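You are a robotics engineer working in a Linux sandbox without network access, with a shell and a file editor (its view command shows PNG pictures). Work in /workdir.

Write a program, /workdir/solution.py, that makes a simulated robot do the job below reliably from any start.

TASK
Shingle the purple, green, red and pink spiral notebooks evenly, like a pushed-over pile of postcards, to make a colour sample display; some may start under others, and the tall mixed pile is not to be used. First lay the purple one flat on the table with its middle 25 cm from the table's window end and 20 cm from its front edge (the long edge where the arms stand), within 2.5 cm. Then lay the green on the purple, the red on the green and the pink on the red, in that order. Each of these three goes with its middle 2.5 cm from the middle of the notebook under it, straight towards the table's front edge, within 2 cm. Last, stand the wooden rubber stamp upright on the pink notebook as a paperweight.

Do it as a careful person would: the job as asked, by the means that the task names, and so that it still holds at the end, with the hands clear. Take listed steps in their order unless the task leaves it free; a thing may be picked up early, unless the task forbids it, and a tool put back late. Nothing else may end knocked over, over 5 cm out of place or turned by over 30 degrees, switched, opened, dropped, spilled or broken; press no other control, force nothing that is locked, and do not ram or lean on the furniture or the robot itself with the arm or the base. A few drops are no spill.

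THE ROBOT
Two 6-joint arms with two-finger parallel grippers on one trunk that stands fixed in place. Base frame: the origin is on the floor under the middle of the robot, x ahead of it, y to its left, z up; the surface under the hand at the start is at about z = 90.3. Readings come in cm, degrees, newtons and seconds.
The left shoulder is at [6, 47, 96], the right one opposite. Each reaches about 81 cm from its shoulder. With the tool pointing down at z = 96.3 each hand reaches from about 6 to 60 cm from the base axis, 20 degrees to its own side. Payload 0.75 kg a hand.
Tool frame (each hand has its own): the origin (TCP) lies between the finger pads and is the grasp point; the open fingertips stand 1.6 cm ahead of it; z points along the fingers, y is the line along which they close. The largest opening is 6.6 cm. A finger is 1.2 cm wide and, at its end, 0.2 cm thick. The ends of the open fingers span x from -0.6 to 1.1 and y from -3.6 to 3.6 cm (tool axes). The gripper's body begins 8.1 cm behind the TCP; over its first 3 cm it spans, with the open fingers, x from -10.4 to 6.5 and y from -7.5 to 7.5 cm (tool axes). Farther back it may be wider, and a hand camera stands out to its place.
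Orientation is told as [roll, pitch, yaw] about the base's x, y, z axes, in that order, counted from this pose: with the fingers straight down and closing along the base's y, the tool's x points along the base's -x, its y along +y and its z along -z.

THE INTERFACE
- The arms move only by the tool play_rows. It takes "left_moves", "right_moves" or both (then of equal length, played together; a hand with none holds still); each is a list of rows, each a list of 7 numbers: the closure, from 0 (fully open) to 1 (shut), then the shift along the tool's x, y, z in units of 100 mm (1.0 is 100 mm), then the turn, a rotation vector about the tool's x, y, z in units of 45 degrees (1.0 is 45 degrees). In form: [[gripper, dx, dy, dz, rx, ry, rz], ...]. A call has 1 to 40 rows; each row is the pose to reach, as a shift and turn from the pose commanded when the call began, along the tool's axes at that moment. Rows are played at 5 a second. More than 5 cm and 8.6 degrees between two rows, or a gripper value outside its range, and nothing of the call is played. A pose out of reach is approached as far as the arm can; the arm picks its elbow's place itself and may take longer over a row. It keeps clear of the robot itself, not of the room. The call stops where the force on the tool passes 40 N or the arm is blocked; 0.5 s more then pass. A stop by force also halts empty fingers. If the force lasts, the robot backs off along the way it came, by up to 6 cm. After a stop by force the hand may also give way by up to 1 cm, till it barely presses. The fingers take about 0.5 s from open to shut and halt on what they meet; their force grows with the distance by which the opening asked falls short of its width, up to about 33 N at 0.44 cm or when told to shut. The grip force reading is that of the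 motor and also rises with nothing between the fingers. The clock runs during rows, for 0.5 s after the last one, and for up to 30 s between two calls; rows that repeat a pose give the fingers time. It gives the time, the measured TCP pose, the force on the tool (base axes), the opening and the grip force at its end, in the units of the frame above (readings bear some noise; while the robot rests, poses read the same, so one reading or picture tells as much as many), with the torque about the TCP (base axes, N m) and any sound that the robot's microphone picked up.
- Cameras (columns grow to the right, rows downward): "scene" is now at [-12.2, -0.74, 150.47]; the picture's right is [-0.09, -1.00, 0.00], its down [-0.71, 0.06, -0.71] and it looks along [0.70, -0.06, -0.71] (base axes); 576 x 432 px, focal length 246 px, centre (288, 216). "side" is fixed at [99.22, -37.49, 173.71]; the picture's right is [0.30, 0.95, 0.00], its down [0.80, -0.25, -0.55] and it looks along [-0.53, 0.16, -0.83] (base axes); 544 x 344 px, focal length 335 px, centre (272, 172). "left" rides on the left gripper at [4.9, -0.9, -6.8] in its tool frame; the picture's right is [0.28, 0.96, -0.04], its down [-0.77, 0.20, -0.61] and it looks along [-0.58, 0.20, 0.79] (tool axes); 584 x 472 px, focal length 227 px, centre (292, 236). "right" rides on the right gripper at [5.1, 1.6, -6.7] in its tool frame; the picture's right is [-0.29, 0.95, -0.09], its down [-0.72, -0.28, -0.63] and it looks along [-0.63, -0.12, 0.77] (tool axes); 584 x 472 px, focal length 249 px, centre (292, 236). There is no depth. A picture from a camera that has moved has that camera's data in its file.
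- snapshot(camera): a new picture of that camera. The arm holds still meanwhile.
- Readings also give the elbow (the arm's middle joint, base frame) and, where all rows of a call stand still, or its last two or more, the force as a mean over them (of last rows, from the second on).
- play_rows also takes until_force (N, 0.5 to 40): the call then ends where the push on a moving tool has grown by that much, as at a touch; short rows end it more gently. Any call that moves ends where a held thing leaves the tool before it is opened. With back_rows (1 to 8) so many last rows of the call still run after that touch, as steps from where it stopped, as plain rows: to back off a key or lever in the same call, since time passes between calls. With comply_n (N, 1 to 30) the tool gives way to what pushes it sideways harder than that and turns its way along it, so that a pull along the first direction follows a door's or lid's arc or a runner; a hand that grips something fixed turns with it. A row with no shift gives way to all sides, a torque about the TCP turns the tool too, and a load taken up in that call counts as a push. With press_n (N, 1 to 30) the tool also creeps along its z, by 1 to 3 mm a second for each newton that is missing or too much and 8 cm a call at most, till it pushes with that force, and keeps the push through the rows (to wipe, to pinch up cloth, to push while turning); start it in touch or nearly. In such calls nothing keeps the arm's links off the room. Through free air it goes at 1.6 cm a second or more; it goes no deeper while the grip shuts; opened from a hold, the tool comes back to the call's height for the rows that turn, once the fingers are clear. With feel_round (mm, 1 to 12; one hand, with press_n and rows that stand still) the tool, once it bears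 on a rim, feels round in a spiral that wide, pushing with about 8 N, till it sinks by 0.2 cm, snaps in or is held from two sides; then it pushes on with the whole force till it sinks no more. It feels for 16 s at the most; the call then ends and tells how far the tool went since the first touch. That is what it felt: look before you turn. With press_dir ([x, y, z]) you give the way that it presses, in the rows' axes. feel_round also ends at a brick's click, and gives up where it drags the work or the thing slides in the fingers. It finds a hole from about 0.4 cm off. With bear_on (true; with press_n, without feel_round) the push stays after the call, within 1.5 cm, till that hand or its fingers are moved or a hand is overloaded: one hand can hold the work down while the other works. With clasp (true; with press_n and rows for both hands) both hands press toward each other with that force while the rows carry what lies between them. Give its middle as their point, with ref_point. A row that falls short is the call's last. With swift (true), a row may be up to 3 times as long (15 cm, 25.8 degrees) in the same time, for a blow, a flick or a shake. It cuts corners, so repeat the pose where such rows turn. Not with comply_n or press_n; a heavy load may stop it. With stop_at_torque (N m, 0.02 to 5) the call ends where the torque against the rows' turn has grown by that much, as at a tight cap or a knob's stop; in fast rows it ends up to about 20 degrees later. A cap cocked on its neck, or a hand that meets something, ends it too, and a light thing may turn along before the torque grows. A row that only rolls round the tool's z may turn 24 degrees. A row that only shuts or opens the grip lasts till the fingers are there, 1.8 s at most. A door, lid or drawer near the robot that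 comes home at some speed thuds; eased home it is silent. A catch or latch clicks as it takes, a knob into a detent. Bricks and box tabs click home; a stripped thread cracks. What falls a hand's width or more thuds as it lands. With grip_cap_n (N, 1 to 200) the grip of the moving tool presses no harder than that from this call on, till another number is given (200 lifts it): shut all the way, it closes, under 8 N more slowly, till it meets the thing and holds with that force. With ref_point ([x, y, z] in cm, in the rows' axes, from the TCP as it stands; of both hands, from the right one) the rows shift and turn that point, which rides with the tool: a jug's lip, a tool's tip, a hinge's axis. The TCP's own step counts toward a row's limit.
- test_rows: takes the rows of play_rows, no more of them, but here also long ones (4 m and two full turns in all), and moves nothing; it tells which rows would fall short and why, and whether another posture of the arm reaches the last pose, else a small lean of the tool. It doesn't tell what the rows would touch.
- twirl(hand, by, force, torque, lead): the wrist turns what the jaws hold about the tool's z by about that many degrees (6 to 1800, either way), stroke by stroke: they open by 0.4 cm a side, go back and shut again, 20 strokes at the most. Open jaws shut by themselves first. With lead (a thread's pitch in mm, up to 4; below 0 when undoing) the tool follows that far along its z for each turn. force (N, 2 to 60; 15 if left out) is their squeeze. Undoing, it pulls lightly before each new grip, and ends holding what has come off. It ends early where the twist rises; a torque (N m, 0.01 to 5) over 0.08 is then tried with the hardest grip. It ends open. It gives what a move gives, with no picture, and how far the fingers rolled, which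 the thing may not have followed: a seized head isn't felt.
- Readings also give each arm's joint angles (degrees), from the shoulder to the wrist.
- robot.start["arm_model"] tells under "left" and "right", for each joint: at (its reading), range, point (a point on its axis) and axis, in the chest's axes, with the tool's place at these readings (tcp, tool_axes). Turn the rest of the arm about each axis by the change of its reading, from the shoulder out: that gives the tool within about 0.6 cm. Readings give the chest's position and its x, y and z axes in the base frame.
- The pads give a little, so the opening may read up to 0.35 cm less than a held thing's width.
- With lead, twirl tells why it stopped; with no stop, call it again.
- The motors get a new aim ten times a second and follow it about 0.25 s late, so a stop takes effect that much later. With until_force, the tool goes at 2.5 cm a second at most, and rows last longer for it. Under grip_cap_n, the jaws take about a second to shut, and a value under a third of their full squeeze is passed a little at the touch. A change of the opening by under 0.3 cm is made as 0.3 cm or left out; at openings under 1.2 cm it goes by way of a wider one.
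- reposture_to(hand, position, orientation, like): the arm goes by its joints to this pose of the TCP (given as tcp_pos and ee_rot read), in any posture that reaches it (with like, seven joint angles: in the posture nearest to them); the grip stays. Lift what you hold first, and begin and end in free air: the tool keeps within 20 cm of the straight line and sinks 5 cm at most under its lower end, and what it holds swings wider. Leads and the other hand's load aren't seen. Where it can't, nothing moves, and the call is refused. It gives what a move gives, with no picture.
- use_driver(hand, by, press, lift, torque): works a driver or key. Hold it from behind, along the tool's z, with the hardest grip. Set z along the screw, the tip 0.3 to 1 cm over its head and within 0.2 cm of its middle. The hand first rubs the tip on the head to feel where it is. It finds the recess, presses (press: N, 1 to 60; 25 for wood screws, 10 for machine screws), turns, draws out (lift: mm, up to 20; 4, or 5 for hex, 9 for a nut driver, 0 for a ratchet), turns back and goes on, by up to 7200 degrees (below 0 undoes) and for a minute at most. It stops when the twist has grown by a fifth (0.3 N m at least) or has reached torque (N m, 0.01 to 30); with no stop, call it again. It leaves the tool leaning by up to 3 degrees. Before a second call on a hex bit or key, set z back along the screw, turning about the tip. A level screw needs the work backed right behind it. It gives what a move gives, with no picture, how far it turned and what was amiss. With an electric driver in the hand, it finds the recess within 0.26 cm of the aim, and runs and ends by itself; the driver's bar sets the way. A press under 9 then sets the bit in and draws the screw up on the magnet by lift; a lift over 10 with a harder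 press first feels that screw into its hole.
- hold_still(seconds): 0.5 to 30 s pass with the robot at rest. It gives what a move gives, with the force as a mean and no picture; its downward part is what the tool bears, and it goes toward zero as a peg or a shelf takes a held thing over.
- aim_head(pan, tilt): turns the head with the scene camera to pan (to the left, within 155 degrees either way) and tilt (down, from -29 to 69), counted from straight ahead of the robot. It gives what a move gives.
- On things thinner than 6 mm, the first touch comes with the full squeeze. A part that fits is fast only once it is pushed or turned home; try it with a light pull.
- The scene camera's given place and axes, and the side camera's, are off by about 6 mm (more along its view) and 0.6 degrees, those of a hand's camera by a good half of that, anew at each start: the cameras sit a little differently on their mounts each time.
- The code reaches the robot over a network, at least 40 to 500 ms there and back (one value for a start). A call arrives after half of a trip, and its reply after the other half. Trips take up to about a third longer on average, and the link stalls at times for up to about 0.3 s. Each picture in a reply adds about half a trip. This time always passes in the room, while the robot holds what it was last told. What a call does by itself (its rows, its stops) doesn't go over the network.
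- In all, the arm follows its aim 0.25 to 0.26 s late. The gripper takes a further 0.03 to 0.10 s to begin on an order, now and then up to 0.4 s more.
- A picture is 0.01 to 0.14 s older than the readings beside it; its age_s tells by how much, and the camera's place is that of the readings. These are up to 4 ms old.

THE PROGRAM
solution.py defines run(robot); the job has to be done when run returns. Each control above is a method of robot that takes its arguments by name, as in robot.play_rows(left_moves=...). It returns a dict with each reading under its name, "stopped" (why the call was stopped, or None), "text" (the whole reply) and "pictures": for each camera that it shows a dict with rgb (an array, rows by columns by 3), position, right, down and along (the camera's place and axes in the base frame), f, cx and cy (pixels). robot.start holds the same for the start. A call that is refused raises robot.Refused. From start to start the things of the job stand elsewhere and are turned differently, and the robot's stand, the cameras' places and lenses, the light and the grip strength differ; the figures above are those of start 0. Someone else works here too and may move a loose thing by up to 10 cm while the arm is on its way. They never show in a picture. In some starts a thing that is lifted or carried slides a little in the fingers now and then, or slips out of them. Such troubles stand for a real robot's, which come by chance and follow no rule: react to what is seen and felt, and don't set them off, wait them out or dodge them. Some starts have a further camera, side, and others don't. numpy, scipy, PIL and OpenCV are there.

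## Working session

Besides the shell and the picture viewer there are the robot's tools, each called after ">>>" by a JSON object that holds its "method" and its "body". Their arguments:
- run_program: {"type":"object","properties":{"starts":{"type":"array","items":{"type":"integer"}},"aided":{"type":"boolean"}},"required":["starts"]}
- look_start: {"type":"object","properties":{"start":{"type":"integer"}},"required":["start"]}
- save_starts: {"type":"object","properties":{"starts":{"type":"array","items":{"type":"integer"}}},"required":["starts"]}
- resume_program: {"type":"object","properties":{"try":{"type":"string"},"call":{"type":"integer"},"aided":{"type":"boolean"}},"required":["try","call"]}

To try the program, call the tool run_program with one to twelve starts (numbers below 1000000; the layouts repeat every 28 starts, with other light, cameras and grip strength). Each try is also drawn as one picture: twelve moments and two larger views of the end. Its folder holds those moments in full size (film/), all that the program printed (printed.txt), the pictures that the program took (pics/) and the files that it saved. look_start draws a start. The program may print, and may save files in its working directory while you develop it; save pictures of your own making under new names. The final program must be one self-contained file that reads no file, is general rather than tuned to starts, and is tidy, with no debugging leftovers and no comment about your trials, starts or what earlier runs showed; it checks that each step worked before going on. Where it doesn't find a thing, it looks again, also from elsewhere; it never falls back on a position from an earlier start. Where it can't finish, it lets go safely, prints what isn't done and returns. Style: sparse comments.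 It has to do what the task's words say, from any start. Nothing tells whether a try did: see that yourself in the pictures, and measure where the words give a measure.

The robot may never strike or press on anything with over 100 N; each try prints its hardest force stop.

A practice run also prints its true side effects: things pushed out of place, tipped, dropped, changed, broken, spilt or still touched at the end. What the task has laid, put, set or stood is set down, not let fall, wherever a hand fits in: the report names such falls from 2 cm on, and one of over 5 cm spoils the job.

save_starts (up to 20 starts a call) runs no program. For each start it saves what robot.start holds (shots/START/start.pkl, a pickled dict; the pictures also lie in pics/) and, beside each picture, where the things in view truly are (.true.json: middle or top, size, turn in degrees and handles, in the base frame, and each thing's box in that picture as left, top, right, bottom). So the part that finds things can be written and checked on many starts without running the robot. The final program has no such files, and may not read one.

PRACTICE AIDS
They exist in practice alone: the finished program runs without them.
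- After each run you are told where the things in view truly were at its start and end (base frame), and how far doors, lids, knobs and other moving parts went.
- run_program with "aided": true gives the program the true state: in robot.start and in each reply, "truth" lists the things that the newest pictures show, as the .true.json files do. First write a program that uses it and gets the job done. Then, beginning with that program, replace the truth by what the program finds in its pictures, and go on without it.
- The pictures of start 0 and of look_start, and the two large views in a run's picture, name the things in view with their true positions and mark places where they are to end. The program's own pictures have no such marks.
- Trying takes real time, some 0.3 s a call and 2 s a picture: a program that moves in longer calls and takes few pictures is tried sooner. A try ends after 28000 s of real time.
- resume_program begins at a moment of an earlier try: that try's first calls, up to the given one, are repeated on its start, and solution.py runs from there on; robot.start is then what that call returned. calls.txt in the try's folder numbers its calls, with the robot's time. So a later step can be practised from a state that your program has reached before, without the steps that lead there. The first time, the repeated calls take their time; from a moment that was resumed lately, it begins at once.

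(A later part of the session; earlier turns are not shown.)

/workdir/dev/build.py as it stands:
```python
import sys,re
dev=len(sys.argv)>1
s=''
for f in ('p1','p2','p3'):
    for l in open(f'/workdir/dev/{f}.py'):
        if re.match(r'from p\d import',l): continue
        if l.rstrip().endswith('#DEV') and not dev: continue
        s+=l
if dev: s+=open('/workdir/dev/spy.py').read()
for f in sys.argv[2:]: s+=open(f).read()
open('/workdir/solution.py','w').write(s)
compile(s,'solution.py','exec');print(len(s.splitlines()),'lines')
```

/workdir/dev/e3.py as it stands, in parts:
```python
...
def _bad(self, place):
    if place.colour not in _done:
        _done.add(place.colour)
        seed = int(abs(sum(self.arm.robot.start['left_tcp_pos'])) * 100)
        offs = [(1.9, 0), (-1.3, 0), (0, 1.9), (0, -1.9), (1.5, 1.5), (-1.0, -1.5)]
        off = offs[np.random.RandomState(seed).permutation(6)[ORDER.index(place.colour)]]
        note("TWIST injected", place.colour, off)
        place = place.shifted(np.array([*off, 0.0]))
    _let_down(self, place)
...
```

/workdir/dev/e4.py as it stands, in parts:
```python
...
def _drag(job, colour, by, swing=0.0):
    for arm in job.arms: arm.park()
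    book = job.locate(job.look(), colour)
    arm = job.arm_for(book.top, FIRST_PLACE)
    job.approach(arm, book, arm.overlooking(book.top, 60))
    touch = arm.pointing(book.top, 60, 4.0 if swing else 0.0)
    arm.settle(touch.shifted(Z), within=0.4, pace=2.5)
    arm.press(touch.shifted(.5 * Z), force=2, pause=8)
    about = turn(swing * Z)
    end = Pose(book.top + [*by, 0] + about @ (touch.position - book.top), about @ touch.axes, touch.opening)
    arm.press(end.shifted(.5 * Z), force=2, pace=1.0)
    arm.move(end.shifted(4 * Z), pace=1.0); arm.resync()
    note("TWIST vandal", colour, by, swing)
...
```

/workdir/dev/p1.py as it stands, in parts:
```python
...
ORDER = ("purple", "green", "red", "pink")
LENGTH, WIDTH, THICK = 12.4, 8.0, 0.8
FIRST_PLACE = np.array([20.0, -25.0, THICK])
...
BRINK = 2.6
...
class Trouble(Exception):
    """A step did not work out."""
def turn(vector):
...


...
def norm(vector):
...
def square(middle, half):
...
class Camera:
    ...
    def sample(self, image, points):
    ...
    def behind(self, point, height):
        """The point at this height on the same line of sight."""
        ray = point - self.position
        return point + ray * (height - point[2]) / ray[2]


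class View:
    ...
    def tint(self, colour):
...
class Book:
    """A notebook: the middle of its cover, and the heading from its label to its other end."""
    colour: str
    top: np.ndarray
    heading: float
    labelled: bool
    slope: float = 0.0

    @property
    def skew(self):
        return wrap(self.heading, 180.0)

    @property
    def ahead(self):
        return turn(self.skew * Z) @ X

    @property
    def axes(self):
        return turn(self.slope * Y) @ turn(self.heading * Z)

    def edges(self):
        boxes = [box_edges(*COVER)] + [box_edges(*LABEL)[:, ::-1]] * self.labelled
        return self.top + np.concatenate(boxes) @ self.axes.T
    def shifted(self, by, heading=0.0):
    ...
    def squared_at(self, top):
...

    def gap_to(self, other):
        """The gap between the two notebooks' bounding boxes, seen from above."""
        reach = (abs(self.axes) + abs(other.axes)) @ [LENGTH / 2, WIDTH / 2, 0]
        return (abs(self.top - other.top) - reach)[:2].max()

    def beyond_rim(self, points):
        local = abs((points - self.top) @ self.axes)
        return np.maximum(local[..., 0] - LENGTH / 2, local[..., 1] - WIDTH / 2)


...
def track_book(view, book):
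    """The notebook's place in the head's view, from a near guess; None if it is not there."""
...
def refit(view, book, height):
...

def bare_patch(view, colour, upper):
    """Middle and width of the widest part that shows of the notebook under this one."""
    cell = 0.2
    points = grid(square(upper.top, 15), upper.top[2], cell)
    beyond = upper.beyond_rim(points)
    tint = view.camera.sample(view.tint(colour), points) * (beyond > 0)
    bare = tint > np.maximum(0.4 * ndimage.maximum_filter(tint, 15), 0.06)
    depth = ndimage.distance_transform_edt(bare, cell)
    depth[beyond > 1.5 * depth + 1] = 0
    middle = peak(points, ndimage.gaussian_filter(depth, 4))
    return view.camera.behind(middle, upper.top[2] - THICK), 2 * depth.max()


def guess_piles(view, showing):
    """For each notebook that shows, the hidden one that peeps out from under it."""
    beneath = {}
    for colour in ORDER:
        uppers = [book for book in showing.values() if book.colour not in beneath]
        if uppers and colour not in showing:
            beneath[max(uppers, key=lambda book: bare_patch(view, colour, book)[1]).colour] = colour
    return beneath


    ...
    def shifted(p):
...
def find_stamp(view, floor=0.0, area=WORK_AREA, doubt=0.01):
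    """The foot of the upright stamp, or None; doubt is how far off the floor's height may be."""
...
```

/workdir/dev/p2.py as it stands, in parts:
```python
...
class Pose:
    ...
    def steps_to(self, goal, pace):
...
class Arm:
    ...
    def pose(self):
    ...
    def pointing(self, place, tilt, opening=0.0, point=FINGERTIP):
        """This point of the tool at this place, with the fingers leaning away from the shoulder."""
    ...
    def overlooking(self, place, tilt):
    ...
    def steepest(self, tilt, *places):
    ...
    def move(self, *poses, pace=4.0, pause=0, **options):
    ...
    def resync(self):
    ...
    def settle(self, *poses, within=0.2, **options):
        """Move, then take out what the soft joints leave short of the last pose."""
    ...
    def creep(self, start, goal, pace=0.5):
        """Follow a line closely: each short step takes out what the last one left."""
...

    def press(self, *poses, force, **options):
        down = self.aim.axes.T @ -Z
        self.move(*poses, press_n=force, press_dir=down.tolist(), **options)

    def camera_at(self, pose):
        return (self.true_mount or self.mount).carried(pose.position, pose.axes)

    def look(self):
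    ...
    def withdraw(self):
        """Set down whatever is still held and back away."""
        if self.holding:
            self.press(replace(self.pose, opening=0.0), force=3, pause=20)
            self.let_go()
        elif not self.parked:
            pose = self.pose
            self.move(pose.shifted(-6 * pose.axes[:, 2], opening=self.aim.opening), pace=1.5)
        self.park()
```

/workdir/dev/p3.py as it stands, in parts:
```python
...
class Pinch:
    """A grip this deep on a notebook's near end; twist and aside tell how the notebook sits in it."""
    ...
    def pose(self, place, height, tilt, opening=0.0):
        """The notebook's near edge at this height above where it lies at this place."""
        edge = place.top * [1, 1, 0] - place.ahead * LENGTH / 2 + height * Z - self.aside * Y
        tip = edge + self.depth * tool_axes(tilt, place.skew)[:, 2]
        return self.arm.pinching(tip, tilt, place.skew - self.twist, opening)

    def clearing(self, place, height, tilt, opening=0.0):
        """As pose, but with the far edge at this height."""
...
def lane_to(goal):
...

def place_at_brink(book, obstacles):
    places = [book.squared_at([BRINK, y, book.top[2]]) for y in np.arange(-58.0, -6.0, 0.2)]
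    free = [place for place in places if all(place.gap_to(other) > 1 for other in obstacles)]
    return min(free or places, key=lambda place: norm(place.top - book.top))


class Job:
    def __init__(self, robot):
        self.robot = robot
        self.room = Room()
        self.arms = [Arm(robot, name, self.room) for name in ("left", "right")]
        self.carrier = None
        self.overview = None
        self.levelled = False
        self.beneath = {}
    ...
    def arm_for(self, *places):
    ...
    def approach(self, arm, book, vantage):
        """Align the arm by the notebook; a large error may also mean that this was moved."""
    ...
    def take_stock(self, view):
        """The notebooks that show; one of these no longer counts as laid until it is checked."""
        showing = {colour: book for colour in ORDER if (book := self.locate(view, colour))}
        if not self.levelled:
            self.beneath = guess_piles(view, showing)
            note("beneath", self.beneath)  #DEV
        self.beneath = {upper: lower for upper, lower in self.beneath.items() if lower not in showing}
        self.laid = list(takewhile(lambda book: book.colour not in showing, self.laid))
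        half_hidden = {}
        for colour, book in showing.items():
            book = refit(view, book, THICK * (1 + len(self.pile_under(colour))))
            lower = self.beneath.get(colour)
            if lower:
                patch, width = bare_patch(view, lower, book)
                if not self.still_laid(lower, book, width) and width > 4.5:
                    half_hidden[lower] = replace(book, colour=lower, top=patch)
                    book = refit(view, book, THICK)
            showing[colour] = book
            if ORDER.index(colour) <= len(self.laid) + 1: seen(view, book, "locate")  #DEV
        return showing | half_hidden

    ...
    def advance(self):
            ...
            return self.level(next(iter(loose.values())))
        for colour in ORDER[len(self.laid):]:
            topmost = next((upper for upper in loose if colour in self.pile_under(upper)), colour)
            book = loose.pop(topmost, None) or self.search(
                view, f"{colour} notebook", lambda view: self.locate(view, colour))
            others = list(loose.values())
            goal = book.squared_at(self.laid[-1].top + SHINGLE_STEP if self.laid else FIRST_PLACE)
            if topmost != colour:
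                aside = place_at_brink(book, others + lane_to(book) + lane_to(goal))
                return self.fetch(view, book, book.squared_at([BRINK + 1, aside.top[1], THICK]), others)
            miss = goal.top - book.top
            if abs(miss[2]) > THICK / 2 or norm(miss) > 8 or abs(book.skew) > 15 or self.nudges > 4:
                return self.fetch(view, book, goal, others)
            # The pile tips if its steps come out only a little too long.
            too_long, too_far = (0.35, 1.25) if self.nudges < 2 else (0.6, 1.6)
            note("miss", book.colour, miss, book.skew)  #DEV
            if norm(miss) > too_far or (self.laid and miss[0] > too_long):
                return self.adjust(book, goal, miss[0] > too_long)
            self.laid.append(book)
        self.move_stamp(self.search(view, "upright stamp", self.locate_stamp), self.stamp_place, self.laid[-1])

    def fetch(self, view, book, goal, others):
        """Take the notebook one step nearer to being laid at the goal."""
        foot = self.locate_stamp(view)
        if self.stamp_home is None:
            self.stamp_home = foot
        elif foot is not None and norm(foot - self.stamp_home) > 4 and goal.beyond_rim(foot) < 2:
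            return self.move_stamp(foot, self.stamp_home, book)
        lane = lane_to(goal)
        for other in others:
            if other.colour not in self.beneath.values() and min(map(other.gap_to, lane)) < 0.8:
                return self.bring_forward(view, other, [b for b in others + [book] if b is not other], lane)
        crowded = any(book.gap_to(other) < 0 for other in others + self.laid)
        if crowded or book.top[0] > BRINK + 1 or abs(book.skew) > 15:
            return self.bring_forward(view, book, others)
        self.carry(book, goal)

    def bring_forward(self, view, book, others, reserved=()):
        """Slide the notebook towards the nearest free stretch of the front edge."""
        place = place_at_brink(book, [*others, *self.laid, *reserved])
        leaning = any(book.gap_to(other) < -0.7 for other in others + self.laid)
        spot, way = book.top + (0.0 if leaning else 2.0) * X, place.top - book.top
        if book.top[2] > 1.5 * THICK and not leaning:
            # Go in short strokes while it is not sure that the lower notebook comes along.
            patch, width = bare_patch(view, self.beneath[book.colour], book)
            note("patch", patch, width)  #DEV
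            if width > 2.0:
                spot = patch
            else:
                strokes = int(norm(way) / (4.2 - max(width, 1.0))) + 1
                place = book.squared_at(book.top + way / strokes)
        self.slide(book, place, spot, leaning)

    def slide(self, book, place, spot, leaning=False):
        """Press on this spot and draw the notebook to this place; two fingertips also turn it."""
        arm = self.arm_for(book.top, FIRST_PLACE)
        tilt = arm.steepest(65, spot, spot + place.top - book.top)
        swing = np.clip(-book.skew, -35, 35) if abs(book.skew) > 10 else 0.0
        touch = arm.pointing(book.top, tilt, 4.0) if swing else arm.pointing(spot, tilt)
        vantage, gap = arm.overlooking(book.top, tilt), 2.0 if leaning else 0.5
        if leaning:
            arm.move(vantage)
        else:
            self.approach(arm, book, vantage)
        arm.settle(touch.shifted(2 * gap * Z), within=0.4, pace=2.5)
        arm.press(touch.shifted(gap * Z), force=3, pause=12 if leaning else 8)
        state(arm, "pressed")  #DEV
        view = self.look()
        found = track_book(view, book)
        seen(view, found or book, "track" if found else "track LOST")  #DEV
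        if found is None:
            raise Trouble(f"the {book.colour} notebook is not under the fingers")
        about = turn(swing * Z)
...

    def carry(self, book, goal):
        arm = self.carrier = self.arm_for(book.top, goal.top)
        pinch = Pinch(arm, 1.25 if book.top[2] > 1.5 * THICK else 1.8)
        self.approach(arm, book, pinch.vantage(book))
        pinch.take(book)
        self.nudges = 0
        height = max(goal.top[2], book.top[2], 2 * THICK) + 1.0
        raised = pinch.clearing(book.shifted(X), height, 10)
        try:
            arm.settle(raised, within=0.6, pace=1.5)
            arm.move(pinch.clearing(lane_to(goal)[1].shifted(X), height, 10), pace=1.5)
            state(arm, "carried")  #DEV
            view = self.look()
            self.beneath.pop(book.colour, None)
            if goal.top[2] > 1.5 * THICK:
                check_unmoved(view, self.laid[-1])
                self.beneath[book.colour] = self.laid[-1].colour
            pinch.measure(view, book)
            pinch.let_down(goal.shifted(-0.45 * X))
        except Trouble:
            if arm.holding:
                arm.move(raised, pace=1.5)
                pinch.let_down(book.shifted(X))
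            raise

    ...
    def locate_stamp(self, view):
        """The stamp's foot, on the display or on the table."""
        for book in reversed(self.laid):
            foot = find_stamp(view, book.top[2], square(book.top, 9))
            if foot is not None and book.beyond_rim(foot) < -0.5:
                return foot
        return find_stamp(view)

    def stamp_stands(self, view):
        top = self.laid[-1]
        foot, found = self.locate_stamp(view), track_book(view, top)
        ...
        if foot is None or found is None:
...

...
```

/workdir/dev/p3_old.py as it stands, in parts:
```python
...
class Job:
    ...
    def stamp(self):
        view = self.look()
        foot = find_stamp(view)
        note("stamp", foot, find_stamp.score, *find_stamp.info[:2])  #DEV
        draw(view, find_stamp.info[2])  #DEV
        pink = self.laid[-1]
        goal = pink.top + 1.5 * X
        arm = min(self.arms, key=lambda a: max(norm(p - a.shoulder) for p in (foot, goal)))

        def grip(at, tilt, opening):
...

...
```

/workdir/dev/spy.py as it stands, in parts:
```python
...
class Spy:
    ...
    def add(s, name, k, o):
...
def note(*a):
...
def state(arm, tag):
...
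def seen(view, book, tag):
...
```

View /tmp/a.png

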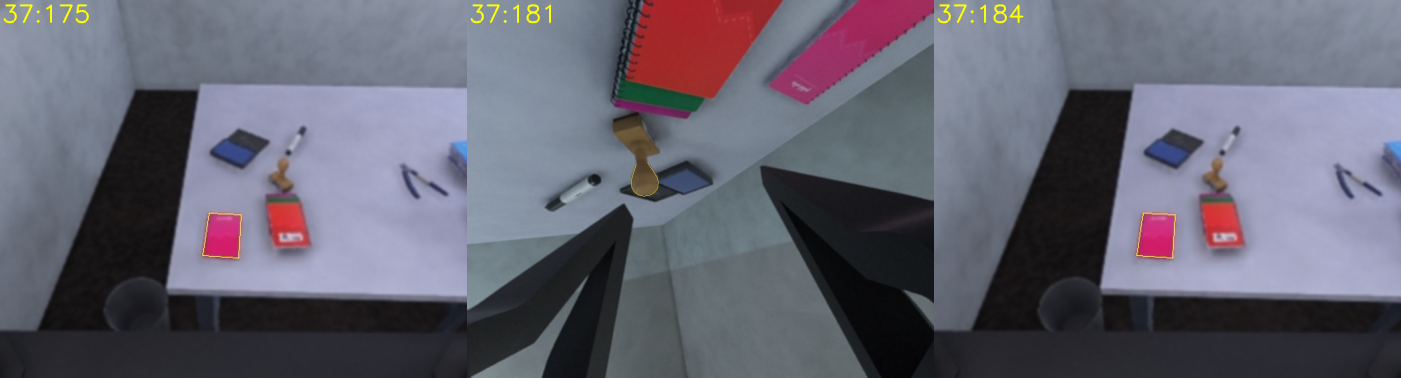

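```bash
cd /workdir/dev && python3 - <<'E'
s=open('p3.py').read()
old=s[s.index('        for book in reversed(self.laid):\n            foot'):s.index('    def stamp_stands')]
s=s.replace(old,'''        foot = find_stamp(view)
        for book in reversed(self.laid):
            if foot is not None and book.beyond_rim(view.camera.behind(foot, book.top[2])) < -0.5:
                return find_stamp(view, book.top[2], square(book.top, 9))
        return foot

''')
old=s[s.index('def place_at_brink'):s.index('class Job')]
s=s.replace(old,'''def free_place(book, obstacles, x):
    """The nearest place for the notebook at this distance from the front edge."""
    places = [book.squared_at([x, y, book.top[2]]) for y in np.arange(-58.0, -6.0, 0.2)]
    free = [place for place in places if all(place.gap_to(other) > 1 for other in obstacles)]
    return min(free or places, key=lambda place: norm(place.top - book.top))


''')
s=s.replace('''                aside = place_at_brink(book, others + lane_to(book) + lane_to(goal))
                return self.fetch(view, book, book.squared_at([BRINK + 1, aside.top[1], THICK]), others)
''','''                aside = free_place(book, others + lane_to(book) + lane_to(goal), BRINK + 1)
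                return self.fetch(view, book, aside.shifted((THICK - book.top[2]) * Z), others)
''')
s=s.replace('''        place = place_at_brink(book, [*others, *self.laid, *reserved])
        leaning = any(book.gap_to(other) < -0.7 for other in others + self.laid)
''','''        leaning = any(book.gap_to(other) < -0.7 for other in others + self.laid)
        place = free_place(book, [*others, *self.laid, *reserved], BRINK + 4 if leaning else BRINK)
''')
open('p3.py','w').write(s)
s=open('e4.py').read()
s=s.replace('''-50))],
]''','''-50))],
    [],
]''')
open('e4.py','w').write(s)
E
grep -n place_at_brink p?.py
cat > e5.py <<'E'


# practice only: the jaws open on the way to the display
_let_down = Pinch.let_down
_done = set()
def _drop(self, place):
    seed = int(abs(sum(self.arm.robot.start['left_tcp_pos'])) * 100)
    rs = np.random.RandomState(seed); parts = rs.uniform(0.1, 0.9, 4)
    if place.colour not in _done and place.colour != "purple":
        _done.add(place.colour)
        arm = self.arm
        path = replace(arm.pose, opening=0.0).steps_to(self.clearing(place, place.top[2] + 0.9, 25), 0.5)
        at = path[int(parts[ORDER.index(place.colour)] * len(path))]
        arm.settle(at, within=0.5, pace=2.0)
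        note("TWIST drop", place.colour, at.tip)
        arm.move(replace(at, opening=2.0), pace=2.0)
        arm.move(at.shifted(-5 * at.axes[:, 2], opening=2.0), pace=4.9)
        raise Trouble("dropped in practice")
    _let_down(self, place)
Pinch.let_down = _drop
E
python3 build.py dev e5.py
```

```text
1226 lines
```

>>> {"method": "run_program", "body": {"starts": [37,88,101], "aided": true}}

```text
start 37: the program ran to its end; ended at 887 s after 513 calls; force stops 0; side effects: none; picture: runs/021_start37/film.png
truly, at the start (base frame, cm): spiral notebook middle [35.2, -26.1, 90.2], turned -91.0 degrees; packing table window end top [51.4, -13.2, 89.0], turned -91.0 degrees; spiral notebook middle [36.7, -26.1, 89.4], turned -91.0 degrees; spiral notebook middle [35.8, 0.9, 90.2], turned -91.0 degrees; spiral notebook middle [37.3, 1.2, 89.4], turned -91.0 degrees; rubber stamp middle [54.2, -12.8, 92.9], turned -141.0 degrees; notebook cover middle [35.8, 1.1, 90.6], turned to -0.0 degrees (shut 0.0, open 185.0); notebook cover middle [37.3, 1.1, 89.8], turned to -0.0 degrees (shut 0.0, open 185.0); notebook cover middle [35.2, -25.9, 90.6], turned to -0.0 degrees (shut 0.0, open 185.0); notebook cover middle [36.7, -25.9, 89.8], turned to -0.0 degrees (shut 0.0, open 185.0); tape end middle [33.7, -59.3, 99.6], its own corners [[29.4, -58.0, 97.9], [29.3, -60.4, 97.9], [38.0, -60.6, 101.6], [38.1, -58.2, 101.6]], 100% lying open; tape reel middle [39.1, -59.4, 96.4], turned to 0.1 degrees (shut 0.0, open 360.0); wire nippers middle [55.5, -45.9, 89.5], turned -78.0 degrees; tape dispenser middle [37.1, -59.4, 93.6], turned -92.0 degrees; nipper handle middle [55.0, -50.0, 89.5], turned to -0.0 degrees (shut 0.0, open 16.0);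 ink pad middle [68.6, -2.9, 89.8], turned -124.0 degrees
truly, at the end (base frame, cm): spiral notebook middle [43.5, -13.7, 89.4], turned -90.0 degrees; packing table window end top [51.4, -13.2, 89.0], turned -91.0 degrees; spiral notebook middle [41.0, -14.0, 90.2], turned -87.0 degrees; spiral notebook middle [29.5, -23.2, 89.4], turned -75.0 degrees; spiral notebook middle [30.5, 0.9, 89.4], turned -92.0 degrees; rubber stamp middle [54.2, -12.8, 92.9], turned -141.0 degrees; tape end middle [33.7, -59.3, 99.6], its own corners [[29.4, -58.0, 97.9], [29.3, -60.4, 97.9], [38.0, -60.6, 101.6], [38.1, -58.2, 101.6]], 100% lying open; tape reel middle [39.1, -59.4, 96.4], turned to 0.1 degrees (shut 0.0, open 360.0); tape dispenser middle [37.1, -59.4, 93.6], turned -92.0 degrees; notebook cover middle [29.4, -23.0, 89.8], turned to -0.0 degrees (shut 0.0, open 185.0); wire nippers middle [55.5, -45.9, 89.5], turned -78.0 degrees; nipper handle middle [55.0, -50.0, 89.5], turned to -0.0 degrees (shut 0.0, open 16.0); notebook cover middle [41.0, -13.8, 90.6], turned to -0.0 degrees (shut 0.0, open 185.0); notebook cover middle [43.5, -13.5, 89.8], turned to -0.0 degrees (shut 0.0, open 185.0); notebook cover middle [60.1, -62.8, 93.7], turned to -0.0 degrees (shut 0.0, open 185.0); spiral notebook middle [60.0, -62.6, 93.3], turned -85.0 degrees
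truly, parts that move: notebook cover turns from 0 (shut) to 185 (open) degrees: -0 at the start, -0 to -0 on the way, -0 at the end; notebook cover turns from 0 (shut) to 185 (open) degrees: -0 at the start, -0 to -0 on the way, -0 at the end; notebook cover turns from 0 (shut) to 185 (open) degrees: -0 at the start, -0 to -0 on the way, -0 at the end; notebook cover turns from 0 (shut) to 185 (open) degrees: -0 at the start, -0 to -0 on the way, -0 at the end; tape reel turns from 0 (shut) to 360 (open) degrees: 0.1 at the start, 0.1 to 0.1 on the way, 0.1 at the end; nipper handle turns from 0 (shut) to 16 (open) degrees: -0 at the start, -0 to -0 on the way, -0 at the end; notebook cover turns from 0 (shut) to 185 (open) degrees: -0 at the start, -0 to -0 on the way, -0 at the end; notebook cover turns from 0 (shut) to 185 (open) degrees: -0 at the start, -0 to -0 on the way, -0 at the end
Setback: dropped in practice
Setback: dropped in practice
Not done: laying the red notebook, laying the pink notebook, standing the stamp on top.

start 88: the program ran to its end; ended at 753 s after 469 calls; force stops 0; side effects: none; picture: runs/021_start88/film.png
truly, at the start (base frame, cm): spiral notebook middle [41.2, -25.7, 92.0], turned -94.0 degrees; packing table window end top [58.2, -13.8, 90.9], turned -94.0 degrees; spiral notebook middle [42.7, -25.8, 91.2], turned -94.0 degrees; spiral notebook middle [43.2, 1.2, 92.0], turned -94.0 degrees; spiral notebook middle [44.8, 1.4, 91.2], turned -94.0 degrees; rubber stamp middle [67.7, -21.7, 94.8], turned -32.0 degrees; notebook cover middle [43.3, 1.4, 92.4], turned to -0.0 degrees (shut 0.0, open 185.0); notebook cover middle [44.8, 1.2, 91.6], turned to -0.0 degrees (shut 0.0, open 185.0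); notebook cover middle [41.2, -25.6, 92.4], turned to -0.0 degrees (shut 0.0, open 185.0); notebook cover middle [42.7, -25.7, 91.6], turned to -0.0 degrees (shut 0.0, open 185.0); tape end middle [38.0, -58.8, 101.4], its own corners [[33.8, -57.3, 99.7], [33.6, -59.7, 99.7], [42.2, -60.4, 103.4], [42.4, -58.0, 103.4]], 100% lying open; tape reel middle [43.4, -59.3, 98.2], turned to 0.1 degrees (shut 0.0, open 360.0); tape dispenser middle [41.4, -59.1, 95.5], turned -95.0 degrees
truly, at the end (base frame, cm): spiral notebook middle [50.2, -13.9, 91.2], turned -93.0 degrees; packing table window end top [58.2, -13.8, 90.9], turned -94.0 degrees; spiral notebook middle [48.7, -16.0, 92.0], turned -105.0 degrees; spiral notebook middle [42.3, -10.1, 92.5], turned -94.0 degrees; spiral notebook middle [38.3, -20.7, 91.2], turned -113.0 degrees; rubber stamp middle [67.7, -21.7, 94.8], turned -32.0 degrees; tape end middle [38.0, -58.8, 101.4], its own corners [[33.8, -57.3, 99.7], [33.6, -59.7, 99.7], [42.2, -60.4, 103.4], [42.4, -58.0, 103.4]], 100% lying open; tape reel middle [43.4, -59.3, 98.2], turned to 0.1 degrees (shut 0.0, open 360.0); tape dispenser middle [41.4, -59.1, 95.5], turned -95.0 degrees; notebook cover middle [38.3, -20.9, 91.6], turned to -0.0 degrees (shut 0.0, open 185.0); wire nippers middle [62.3, -52.5, 91.4], turned -77.0 degrees; notebook cover middle [48.7, -15.8, 92.4], turned to -0.0 degrees (shut 0.0, open 185.0); notebook cover middle [42.3, -9.9, 92.9], turned to -0.0 degrees (shut 0.0, open 185.0); nipper handle middle [61.9, -56.7, 91.4], turned to -0.0 degrees (shut 0.0, open 16.0); notebook cover middle [50.2, -13.8, 91.6], turned to -0.0 degrees (shut 0.0, open 185.0); notebook cover middle [64.1, -63.7, 95.6], turned to -0.0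 degrees (shut 0.0, open 185.0)
truly, parts that move: notebook cover turns from 0 (shut) to 185 (open) degrees: -0 at the start, -0 to -0 on the way, -0 at the end; notebook cover turns from 0 (shut) to 185 (open) degrees: -0 at the start, -0 to -0 on the way, -0 at the end; notebook cover turns from 0 (shut) to 185 (open) degrees: -0 at the start, -0 to -0 on the way, -0 at the end; notebook cover turns from 0 (shut) to 185 (open) degrees: -0 at the start, -0 to -0 on the way, -0 at the end; tape reel turns from 0 (shut) to 360 (open) degrees: 0.1 at the start, 0.1 to 0.1 on the way, 0.1 at the end; nipper handle turns from 0 (shut) to 16 (open) degrees: -0 at the start, -0 to -0 on the way, -0 at the end; notebook cover turns from 0 (shut) to 185 (open) degrees: -0 at the start, -0 to -0 on the way, -0 at the end; notebook cover turns from 0 (shut) to 185 (open) degrees: -0 at the start, -0 to -0 on the way, -0 at the end
Setback: dropped in practice
Setback: dropped in practice
Setback: dropped in practice
Setback: the green notebook is not under the fingers
Setback: the green notebook is not under the fingers
Setback: the green notebook is not under the fingers
Setback: the green notebook is not under the fingers
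Setback: the green notebook is not under the fingers
Setback: the green notebook is not under the fingers
Setback: the green notebook is not under the fingers
Not done: laying the purple notebook, laying the green notebook, laying the red notebook, laying the pink notebook, standing the stamp on top.

start 101: the program ran to its end; ended at 575 s after 380 calls; force stops 0; side effects: none; picture: runs/021_start101/film.png
truly, at the start (base frame, cm): spiral notebook middle [40.7, -19.0, 90.3], turned -87.0 degrees; packing table window end top [56.1, -5.1, 89.2], turned -87.0 degrees; spiral notebook middle [42.2, -18.9, 89.5], turned -87.0 degrees; spiral notebook middle [39.5, 8.0, 90.3], turned -87.0 degrees; spiral notebook middle [40.9, 8.4, 89.5], turned -87.0 degrees; rubber stamp middle [57.6, -21.9, 93.0], turned 65.0 degrees; notebook cover middle [39.4, 8.2, 90.7], turned to -0.0 degrees (shut 0.0, open 185.0); notebook cover middle [40.9, 8.2, 89.9], turned to -0.0 degrees (shut 0.0, open 185.0); notebook cover middle [40.7, -18.8, 90.7], turned to -0.0 degrees (shut 0.0, open 185.0); notebook cover middle [42.2, -18.7, 89.9], turned to -0.0 degrees (shut 0.0, open 185.0); tape end middle [41.6, -52.2, 99.7], its own corners [[37.1, -51.2, 98.0], [37.2, -53.6, 98.0], [45.9, -53.2, 101.7], [45.8, -50.9, 101.7]], 100% lying open; tape reel middle [46.9, -52.0, 96.5], turned to 0.1 degrees (shut 0.0, open 360.0); tape dispenser middle [44.9, -52.1, 93.7], turned -88.0 degrees; ink pad middle [69.0, 6.3, 90.0], turned -117.0 degrees
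truly, at the end (base frame, cm): spiral notebook middle [47.8, -5.4, 89.5], turned -85.0 degrees; packing table window end top [56.1, -5.1, 89.2], turned -87.0 degrees; spiral notebook middle [45.4, -5.9, 90.3], turned -86.0 degrees; spiral notebook middle [43.1, -6.3, 91.1], turned -87.0 degrees; spiral notebook middle [40.6, -6.1, 91.9], turned -86.0 degrees; rubber stamp middle [42.7, -6.8, 96.2], turned 86.0 degrees; tape end middle [41.6, -52.2, 99.7], its own corners [[37.1, -51.2, 98.0], [37.2, -53.6, 98.0], [45.9, -53.2, 101.7], [45.8, -50.9, 101.7]], 100% lying open; tape reel middle [46.9, -52.0, 96.5], turned to 0.1 degrees (shut 0.0, open 360.0); tape dispenser middle [44.9, -52.1, 93.7], turned -88.0 degrees; notebook cover middle [40.7, -6.3, 92.3], turned to -0.0 degrees (shut 0.0, open 185.0); notebook cover middle [43.1, -6.1, 91.5], turned to -0.0 degrees (shut 0.0, open 185.0); nipper handle middle [65.4, -40.2, 89.7], turned to -0.0 degrees (shut 0.0, open 16.0); notebook cover middle [45.4, -5.7, 90.7], turned to -0.0 degrees (shut 0.0, open 185.0)
truly, parts that move: notebook cover turns from 0 (shut) to 185 (open) degrees: -0 at the start, -0 to -0 on the way, -0 at the end; notebook cover turns from 0 (shut) to 185 (open) degrees: -0 at the start, -0 to -0 on the way, -0 at the end; notebook cover turns from 0 (shut) to 185 (open) degrees: -0 at the start, -0 to -0 on the way, -0 at the end; notebook cover turns from 0 (shut) to 185 (open) degrees: -0 at the start, -0 to -0 on the way, -0 at the end; tape reel turns from 0 (shut) to 360 (open) degrees: 0.1 at the start, 0.1 to 0.1 on the way, 0.1 at the end; nipper handle turns from 0 (shut) to 16 (open) degrees: -0 at the start, -0 to -0 on the way, -0 at the end; notebook cover turns from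 0 (shut) to 185 (open) degrees: -0 at the start, -0 to -0 on the way, -0 at the end; notebook cover turns from 0 (shut) to 185 (open) degrees: -0 at the start, -0 to -0 on the way, -0 at the end
Setback: dropped in practice
Setback: dropped in practice
Setback: dropped in practice
Setback: the pink notebook is not under the fingers
Done.
```

```bash
cd /workdir/dev && cat > ev.sh <<'E'
#!/bin/bash
# ev.sh run start from to [extra]: compact story
grep -E "truth|TWIST|SOUND|LOST|TROUBLE|NUDGED${5:+|$5}" /workdir/runs/$(printf %03d $1)_start$2/notes.txt | awk -v a=$3 -v b=$4 '$1>=a && $1<=b' | tr -s ' ' | sed -E 's/^([0-9]+) [0-9]+s (truth )?/\1 /; s/\[ /[/g; s/ \]/]/g; s/ t0//g; s/ F \[.*//; s/ (left|right) tip//; s/ \[[01]\.[0-9]* [01]\.[0-9]* [01]\.[0-9]* [01]\.[0-9 .]*\] err.*//; s/([0-9]\.[0-9])[0-9]/\1/g' | cut -c1-95 | paste -sd'|'
E
chmod +x ev.sh; ./ev.sh 21 37 85 330 "pressed|dragged"; echo; ./ev.sh 21 88 85 440 "pressed|dragged"; echo; ./ev.sh 21 101 85 350 "pressed|dragged"
```

```text
86 TWIST drop green [5.4 -25.7 6.1]|88 TROUBLE dropped in practice|91 s[8.7 -26.1 0.8] y-2 t4|95 pressed [8.9 -25.6 1.5]|97 dragged [6.9 -33.6 0.6]|100 s[6.6 -33.8 0.4] y1|106 pressed [8.6 -33.5 0.6]|108 dragged [5.3 -33.3 0.6]|111 s[2.9 -34. 0.4] y0|136 s[17.9 -25.9 1.2] y1|142 pressed [14.4 -10.5 1.4]|144 dragged [13.0 -10.6 1.5]|147 s[11.5 -11.3 1.2] y0 s[13.2 -10.9 0.4] y0|153 pressed [13.8 -10.6 1.4]|155 dragged [12.4 -10.8 1.4]|158 s[9.8 -11.7 1.2] y-2|164 pressed [18.1 -12.0 0.7]|166 dragged [11.8 -12.4 0.7]|169 s[3.4 -12.1 1.2] y-2 s[6.8 -11.4 0.4] y-1|182 s[3.9 -25.8 5.8] y-1 t9|185 TWIST drop red [4.1 -25.6 7.3]|187 TROUBLE dropped in practice|190 s[7.9 -25.5 1.3] y-1 t9|193 pressed [8.2 -24.8 1.7]|194 s[17.9 -25.9 1.6] y2 t6|195 dragged [7.1 -33.8 1.1]|196 SOUND ['heard: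 thud']|198 s[17.6 -26. 1.2] y4 s[6.4 -34.5 0.4] y17|202 pressed [6.1 -34.1 1.2]|204 dragged [6.5 -35.2 0.8]|211 pressed [6.2 -34.4 1.3]|213 dragged [6.7 -35.4 0.9]|216 s[6.2 -34.7 0.4] y18|220 pressed [6.0 -34.4 1.2]|222 dragged [6.6 -35.5 0.9]|229 pressed [6.0 -34.4 1.4]|231 dragged [6.5 -35.4 0.8]|238 pressed [6. -34.5 1.3]|240 dragged [6.6 -35.5 0.8]|247 pressed [5.9 -34.5 1.3]|249 dragged [6.5 -35.4 0.8]|256 pressed [5.9 -34.6 1.3]|258 dragged [6.6 -35.5 0.8]|261 s[6. -34.9 0.4] y18|265 pressed [5.9 -34.7 1.2]|267 dragged [6.5 -35.5 0.8]|274 pressed [5.8 -34.7 1.2]|276 dragged [6.4 -35.4 0.8]|283 pressed [5.8 -34.7 1.3]|285 dragged [6.4 -35.5 0.7]|292 pressed [5.9 -34.8 1.3]|294 dragged [6.5 -35.5 0.8]|301 pressed [5.8 -34.8 1.2]|303 dragged [6.5 -35.5 0.8]|310 pressed [5.9 -34.9 1.3]|312 dragged [6.5 -35.5 0.7]|319 pressed [5.9 -34.8 1.3]|321 dragged [6.5 -35.6 0.7]|324 s[6.1 -35.2 0.4] y18|328 pressed [5.9 -35.0 1.2]|330 dragged [6.6 -35.4 0.8]

92 s[3.3 -26.2 4.8] y0 t10|94 TWIST drop green [11.0 -25.3 7.1]|96 TROUBLE dropped in practice|99 s[14.4 -25.5 1.1] y-1|116 NUDGED [11.0 -25.0 0.6]|124 s[17.4 -25.7 1.1] y-4|133 pressed [14.1 -10.7 1.5]|135 dragged [11.7 -10.9 1.5]|138 s[10.1 -11.2 1.1] y0 s[13.1 -10.9 0.3] y0|147 pressed [12.6 -10.6 1.5]|149 dragged [11.5 -10.8 1.5]|152 s[8.9 -11.6 1.1] y-1|158 pressed [17.9 -11.8 0.7]|160 dragged [12.3 -12.1 0.7]|163 s[3.3 -11.8 1.1] y-1 s[7.4 -11.1 0.3] y-1|176 s[3.4 -25.2 5.7] y-1 t9|177 TWIST drop red [4.7 -25.2 7.5]|179 TROUBLE dropped in practice|182 s[8.8 -25.2 1.5] y-2 t11|207 NUDGED [8.4 -24.7 0.5]|215 s[19.4 -26. 1.1] y-5 s[14.1 -25.7 1.9] y-5|230 NUDGED [8.4 -25.4 0.6]|237 s[15.1 -25.8 1.9] y-5|242 pressed [10.0 -10.6 0.5]|244 dragged [5.9 -10.9 0.5]|247 s[2.7 -11.6 0.3] y-1|257 s[3.4 -24.8 6.5] y0 t10|258 TWIST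 drop pink [6.3 -25.5 8.6]|260 TROUBLE dropped in practice|263 s[14.7 -25.8 2.3] y-4 t13 s[9.1 -25.2 1.8] y-2 t13|269 pressed [11.7 -25.4 2.6]|271 SOUND ['heard: thud']|271 dragged [6.6 -34.8 1.]|274 s[4.1 -32.7 1.1] y1 t10|293 NUDGED [8.3 -25.3 0.7]|314 NUDGED [8.6 -25.3 0.8]|327 pressed [5.2 -32.7 2.2]|329 dragged [6.9 -34.0 2.3]|332 s[20.5 -25.9 1.1] y0 s[15.6 -26.1 2.4] y1 t20 s[5.4 -34.7 0.9] y9 t6|338 pressed [8.4 -34.4 1.2]|339 s[15.9 -25.9 2.4] y-1 t20 s[5.5 -34.4 0.9] y10 t8|340 dragged [5.3 -34.8 0.8]|343 s[15.9 -25.9 1.9] y-1 s[2.3 -35.1 0.3] y11|359 s[3.5 -26.2 6.9] y-1 t9|371 s[15.5 -25.8 2.2] y-1 t18 s[12.9 -25.9 2.2] y1 t18|375 pressed [11.3 -25.4 2.5]|377 dragged [6.8 -34.5 -0.4]|380 s[11.5 -27.7 2.] y8 t14|384 pressed [12.1 -27.7 1.4]|386 SOUND ['heard: thud']|386 dragged [7.2 -34.4 -0.1]|389 s[10.4 -32.1 1.6] y-8 t20|393 pressed [11.7 -32.2 1.6]|395 dragged [7.5 -34.7 0.0]|398 s[15.1 -25.2 1.9] y-3 s[8.8 -33.3 0.3] y-18|402 pressed [15.1 -24.6 1.4]|404 dragged [7.5 -16.7 -1.2]|407 s[13.2 -21.6 1.6] y10 t11 r[38.1 -32.2 3.9] y62|411 pressed [21.6 -25.5 0.2]|412 track LOST green [21.5 -25.5 0.8] 179.2|412 TROUBLE the green notebook is not under the fingers|415 s[20.1 -26.5 1.1] y-5 s[12.8 -21.8 1.6] y6 t11|422 pressed [20.8 -26.1 1.2]|423 track LOST green [20.7 -26.3 0.8] 175.2|423 TROUBLE the green notebook is not under the fingers|430 pressed [20.8 -26.1 0.2]|431 track LOST green [20.7 -26.3 0.8] 175.1|431 TROUBLE the green notebook is not under the fingers|434 s[19.2 -27.3 1.1] y-7 s[12.2 -22.3 1.6] y2 t11|440 pressed [20.2 -26.9 1.5]

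86 s[3.5 -25. 5.2] y0 t10|88 TWIST drop green [2.6 -25.5 6.2]|90 TROUBLE dropped in practice|93 s[6.1 -24.8 0.3] y-1|98 pressed [8.7 -24.5 0.8]|100 dragged [5.7 -24.6 0.7]|103 s[2.4 -25.5 0.3] y-1|118 s[3.4 -25.5 4.4] y-1 t9|131 s[17.5 -25.3 1.1] y1|137 pressed [14.4 -11.0 1.4]|139 dragged [12.7 -11.3 1.5]|142 s[9.8 -11.6 1.1] y-1 s[11.4 -11.2 0.3] y-1|147 pressed [12.5 -11. 1.4]|149 dragged [10.9 -11.3 1.4]|152 s[7.5 -12.1 1.1] y-1 s[9. -11.8 0.3] y-1|158 pressed [10.0 -11.8 1.4]|160 dragged [8.2 -12.2 1.4]|163 s[5. -12.6 1.1] y-1 s[6.5 -12.5 0.3] y-1|168 pressed [7.7 -12.0 1.4]|170 dragged [5.9 -12.3 1.4]|173 s[2.6 -13.1 1.1] y-1 s[4.1 -13. 0.3] y-1|184 s[3.1 -25.2 5.6] y0 t10|189 TWIST drop red [0.2 -25.4 6.7]|191 TROUBLE dropped in practice|194 s[3.4 -24.9 0.3] y1|208 s[3.6 -25.5 5.] y-1 t9|220 s[14.7 -25.6 1.9] y0|224 pressed [6.7 -12.8 0.6]|226 dragged [5.7 -13. 0.5]|229 s[2.5 -13.6 0.3] y-1|240 s[3.2 -25. 6.5] y-1 t9|241 TWIST drop pink [3.4 -25.6 8.0]|243 TROUBLE dropped in practice|246 s[6.2 -24.9 2.] y-2 t16|250 pressed [6.9 -25.3 1.8]|251 s[17.4 -25.3 1.8] y1 t10 s[14.5 -25.6 2.1] y0 t10 s[6.1 -24.9 1.4] y-1 t10|251 track LOST pink [6.6 -25.7 0.8] 176.8|251 TROUBLE the pink notebook is not under the fingers|254 s[5.2 -25.6 1.8] y-1 t16|260 pressed [8.0 -26.1 2.8]|262 dragged [7.0 -34.2 1.1]|263 SOUND ['heard: thud']|265 s[3.5 -34.5 0.3] y20|279 NUDGED [8.7 -25.8 0.5]|287 s[15. -25.6 1.9] y0|292 pressed [3.9 -34.7 1.7]|294 dragged [6.7 -35.0 0.8]|301 pressed [3.7 -35.1 1.3]|303 dragged [6.3 -35.2 0.8]|306 s[5.2 -34.5 0.3] y20|310 pressed [5.6 -35.0 1.4]|312 dragged [6.6 -35.2 0.8]|319 pressed [5.7 -35.1 1.3]|321 dragged [6.5 -35.3 0.8]|324 s[5.6 -34.5 0.3] y19|330 pressed [6.1 -34.8 0.7]|332 dragged [3.5 -34.5 0.6]|335 s[1.9 -35. 0.3] y12|346 s[3.4 -25. 6.9] y0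 t9
```

```bash
cd /workdir/dev && cp p3.py p3_c.py && cp p1.py p1_c.py && python3 - <<'E'
s=open('p1.py').read()
old=s[s.index('    def gap_to'):s.index('    def beyond_rim')]
s=s.replace(old,'''    def gap_to(self, other):
        """The gap between the two notebooks, seen from above; below zero where they overlap."""
        sides = np.vstack([self.axes.T[:2], other.axes.T[:2]])
        reach = (abs(sides @ self.axes) + abs(sides @ other.axes)) @ [LENGTH / 2, WIDTH / 2, 0]
        return (abs(sides @ (self.top - other.top)) - reach).max()

''')
s=s.replace('''    @property
    def axes(self):
        return turn(self.slope''','''    @property
    def near_edge(self):
        return self.top - self.ahead * LENGTH / 2

    @property
    def axes(self):
        return turn(self.slope''')
s=s.replace('''def bare_patch(view, colour, upper):''','''def bare_patch(view, colour, upper, others):''')
s=s.replace('''    tint = view.camera.sample(view.tint(colour), points) * (beyond > 0)
''','''    tint = view.camera.sample(view.tint(colour), points)
    for book in upper, *others:
        tint *= book.beyond_rim(view.camera.behind(points, book.top[2])) > 0
''')
s=s.replace('''        return point + ray * (height - point[2]) / ray[2]''','''        return point + ray * (height - point[..., 2:]) / ray[..., 2:]''')
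s=s.replace('''            beneath[max(uppers, key=lambda book: bare_patch(view, colour, book)[1]).colour] = colour''','''            upper = max(uppers, key=lambda book: bare_patch(view, colour, book, showing.values())[1])
            beneath[upper.colour] = colour''')
open('p1.py','w').write(s)

s=open('p3.py').read()
s=s.replace("edge = place.top * [1, 1, 0] - place.ahead * LENGTH / 2 + height * Z","edge = place.near_edge * [1, 1, 0] + height * Z")
s=s.replace("bare_patch(view, lower, book)","bare_patch(view, lower, book, showing.values())")
s=s.replace("places = [book.squared_at([x, y, book.top[2]]) for y","places = [replace(book, top=np.array([x, y, book.top[2]])) for y")
s=s.replace("place.gap_to(other) > 1 for other","place.gap_to(other) > 1.5 for other")
s=s.replace("aside.shifted((THICK - book.top[2]) * Z)","book.squared_at([*aside.top[:2], THICK])")
s=s.replace("norm(miss) > 8 or","norm(miss) > 4 or")
old=s[s.index("        crowded = any("):s.index("    def carry(")]
s=s.replace(old,'''        crowded = any(book.gap_to(other) < 0 for other in others + self.laid)
        if abs(book.skew) > 22 and not crowded:
            return self.straighten(book)
        if crowded or book.near_edge[0] > BRINK + 1 - LENGTH / 2:
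            return self.bring_forward(view, book, others)
        self.carry(book, goal)

    def bring_forward(self, view, book, others, reserved=()):
        """Slide the notebook towards the nearest free stretch of the front edge."""
        obstacles = [*others, *self.laid, *reserved]
        supports = [other for other in others + self.laid if book.gap_to(other) < -0.7]
        if supports:
            return self.pull_off(view, book, max(supports, key=lambda other: other.top[2]), obstacles)
        place, spot = free_place(book, obstacles, BRINK), book.top + 2 * X
        if book.top[2] > 1.5 * THICK:
            # Go in short strokes while it is not sure that the lower notebook comes along.
            patch, width = bare_patch(view, self.beneath[book.colour], book, others)
            note("patch", patch, width)  #DEV
            if width > 2.0:
                spot = patch
            else:
                way = place.top - book.top
                place = book.shifted(way / (int(norm(way) / (4.2 - max(width, 1.0))) + 1))
        self.slide(book, place, spot)

    def slide(self, book, place, spot):
        """Press on this spot and draw the notebook to this place."""
        arm = self.arm_for(book.top, FIRST_PLACE)
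        tilt = arm.steepest(65, spot, spot + place.top - book.top)
        self.approach(arm, book, arm.overlooking(book.top, tilt))
        touch = arm.pointing(spot + 0.5 * Z, tilt)
        arm.touch_down(touch, pause=8)
        view = self.look()
        found = track_book(view, book)
        seen(view, found or book, "track" if found else "track LOST")  #DEV
        if found is None:
            raise Trouble(f"the {book.colour} notebook is not under the fingers")
        arm.drag(touch.shifted(place.top - found.top))

    def pull_off(self, view, book, support, obstacles):
        """Draw a notebook off the one that it leans on, by the end that is down."""
        arm = self.carrier or self.arm_for(book.top, FIRST_PLACE)
        book = refit(view, book, THICK + support.top[2] / 2)
        inset = np.array([LENGTH / 2 - 2, WIDTH / 2 - 2, 0])
        low_end = book.top + book.axes @ np.clip((book.top - support.top) @ book.axes, -inset, inset)
        spot = view.camera.behind(low_end, 1.5 * THICK)
        spot[0] = max(spot[0], 2.0)
        way = free_place(book, obstacles, max(book.top[0], BRINK + 2)).top - book.top
        tilt = arm.steepest(65, spot, spot + way)
        touch = arm.pointing(spot + 0.8 * Z, tilt)
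        arm.settle(arm.overlooking(spot, tilt), within=0.7)
        arm.move(touch.shifted(3 * Z))
        arm.touch_down(touch, pause=25)
        arm.drag(touch.shifted(way))

    def straighten(self, book):
        """Turn a notebook that lies askew by a push at its far end."""
        way = np.sign(book.skew) * np.cross(book.ahead, Z)
        spot = book.top + 4 * book.ahead - way * WIDTH / 2 - 0.5 * Z
        self.push(self.arm_for(book.top, FIRST_PLACE), book, spot, way, min(abs(book.skew), 35) / 7)

''')
old=s[s.index("        miss = goal.top - book.top\n        way = np.sign"):s.index("    @property\n    def stamp_place")]
s=s.replace(old,'''        miss = goal.top - book.top
        way = np.sign(miss) * (X if juts_out or abs(miss[0]) > abs(miss[1]) else Y)
        spot = book.top - way * [LENGTH / 2, WIDTH / 2, 0] - 0.5 * Z
        if juts_out:
            # Its near edge may have tipped onto the table.
            spot[2] = 0.6
        self.push(self.carrier, book, spot, way, way @ miss + 0.15 * self.nudges, flat=miss[0] < 1.35)

    def push(self, arm, book, spot, way, distance, flat=True):
        """Push the notebook at this spot of its edge."""
        # Leaning fingers that draw towards the shoulder meet the edge before their tips do.
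        lead = 1.3 if way @ (book.top - arm.shoulder) < 0 else 0.2
        tilt = arm.steepest(65, spot + 3 * Z - (lead + 2.5) * way, spot + distance * way)
        vantage = arm.overlooking(book.top, tilt)
        if flat:
            self.approach(arm, book, vantage)
        else:
            arm.settle(vantage, within=0.7)
        start, end = (arm.pointing(spot + (along - lead) * way, tilt) for along in (-1.5, distance))
        above = start.shifted(1.2 * Z - way)
        arm.settle(above.shifted(2 * Z), above, within=0.4, pace=2.5)
        arm.creep(above, start)
        arm.creep(start, end)
        state(arm, "NUDGED")  #DEV
        note("  aim", end.tip)  #DEV
        arm.creep(end, end.shifted(2 * Z - 1.5 * way))

''')
open('p3.py','w').write(s)
s=open('p2.py').read()
s=s.replace('''    def camera_at(''','''    def touch_down(self, pose, pause):
        """Feel down from this pose until the fingertips press lightly."""
        self.settle(pose.shifted(0.5 * Z), within=0.4, pace=2.5)
        self.press(pose, pause=pause)
        state(self, "pressed")  #DEV

    def drag(self, pose):
        self.press(pose, pace=1.0)
        state(self, "dragged")  #DEV
        self.move(pose.shifted(3.5 * Z), pace=1.0)
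        self.resync()

    def camera_at(''')
s=s.replace("def press(self, *poses, force, **options):","def press(self, *poses, **options):").replace("press_n=force","press_n=3").replace(", force=3","")
open('p2.py','w').write(s)
for f in('p3.py','e4.py'):
    s=open(f).read().replace(", force=3","").replace(", force=2","");open(f,'w').write(s)
E
python3 build.py dev e5.py
```

```text
1260 lines
```

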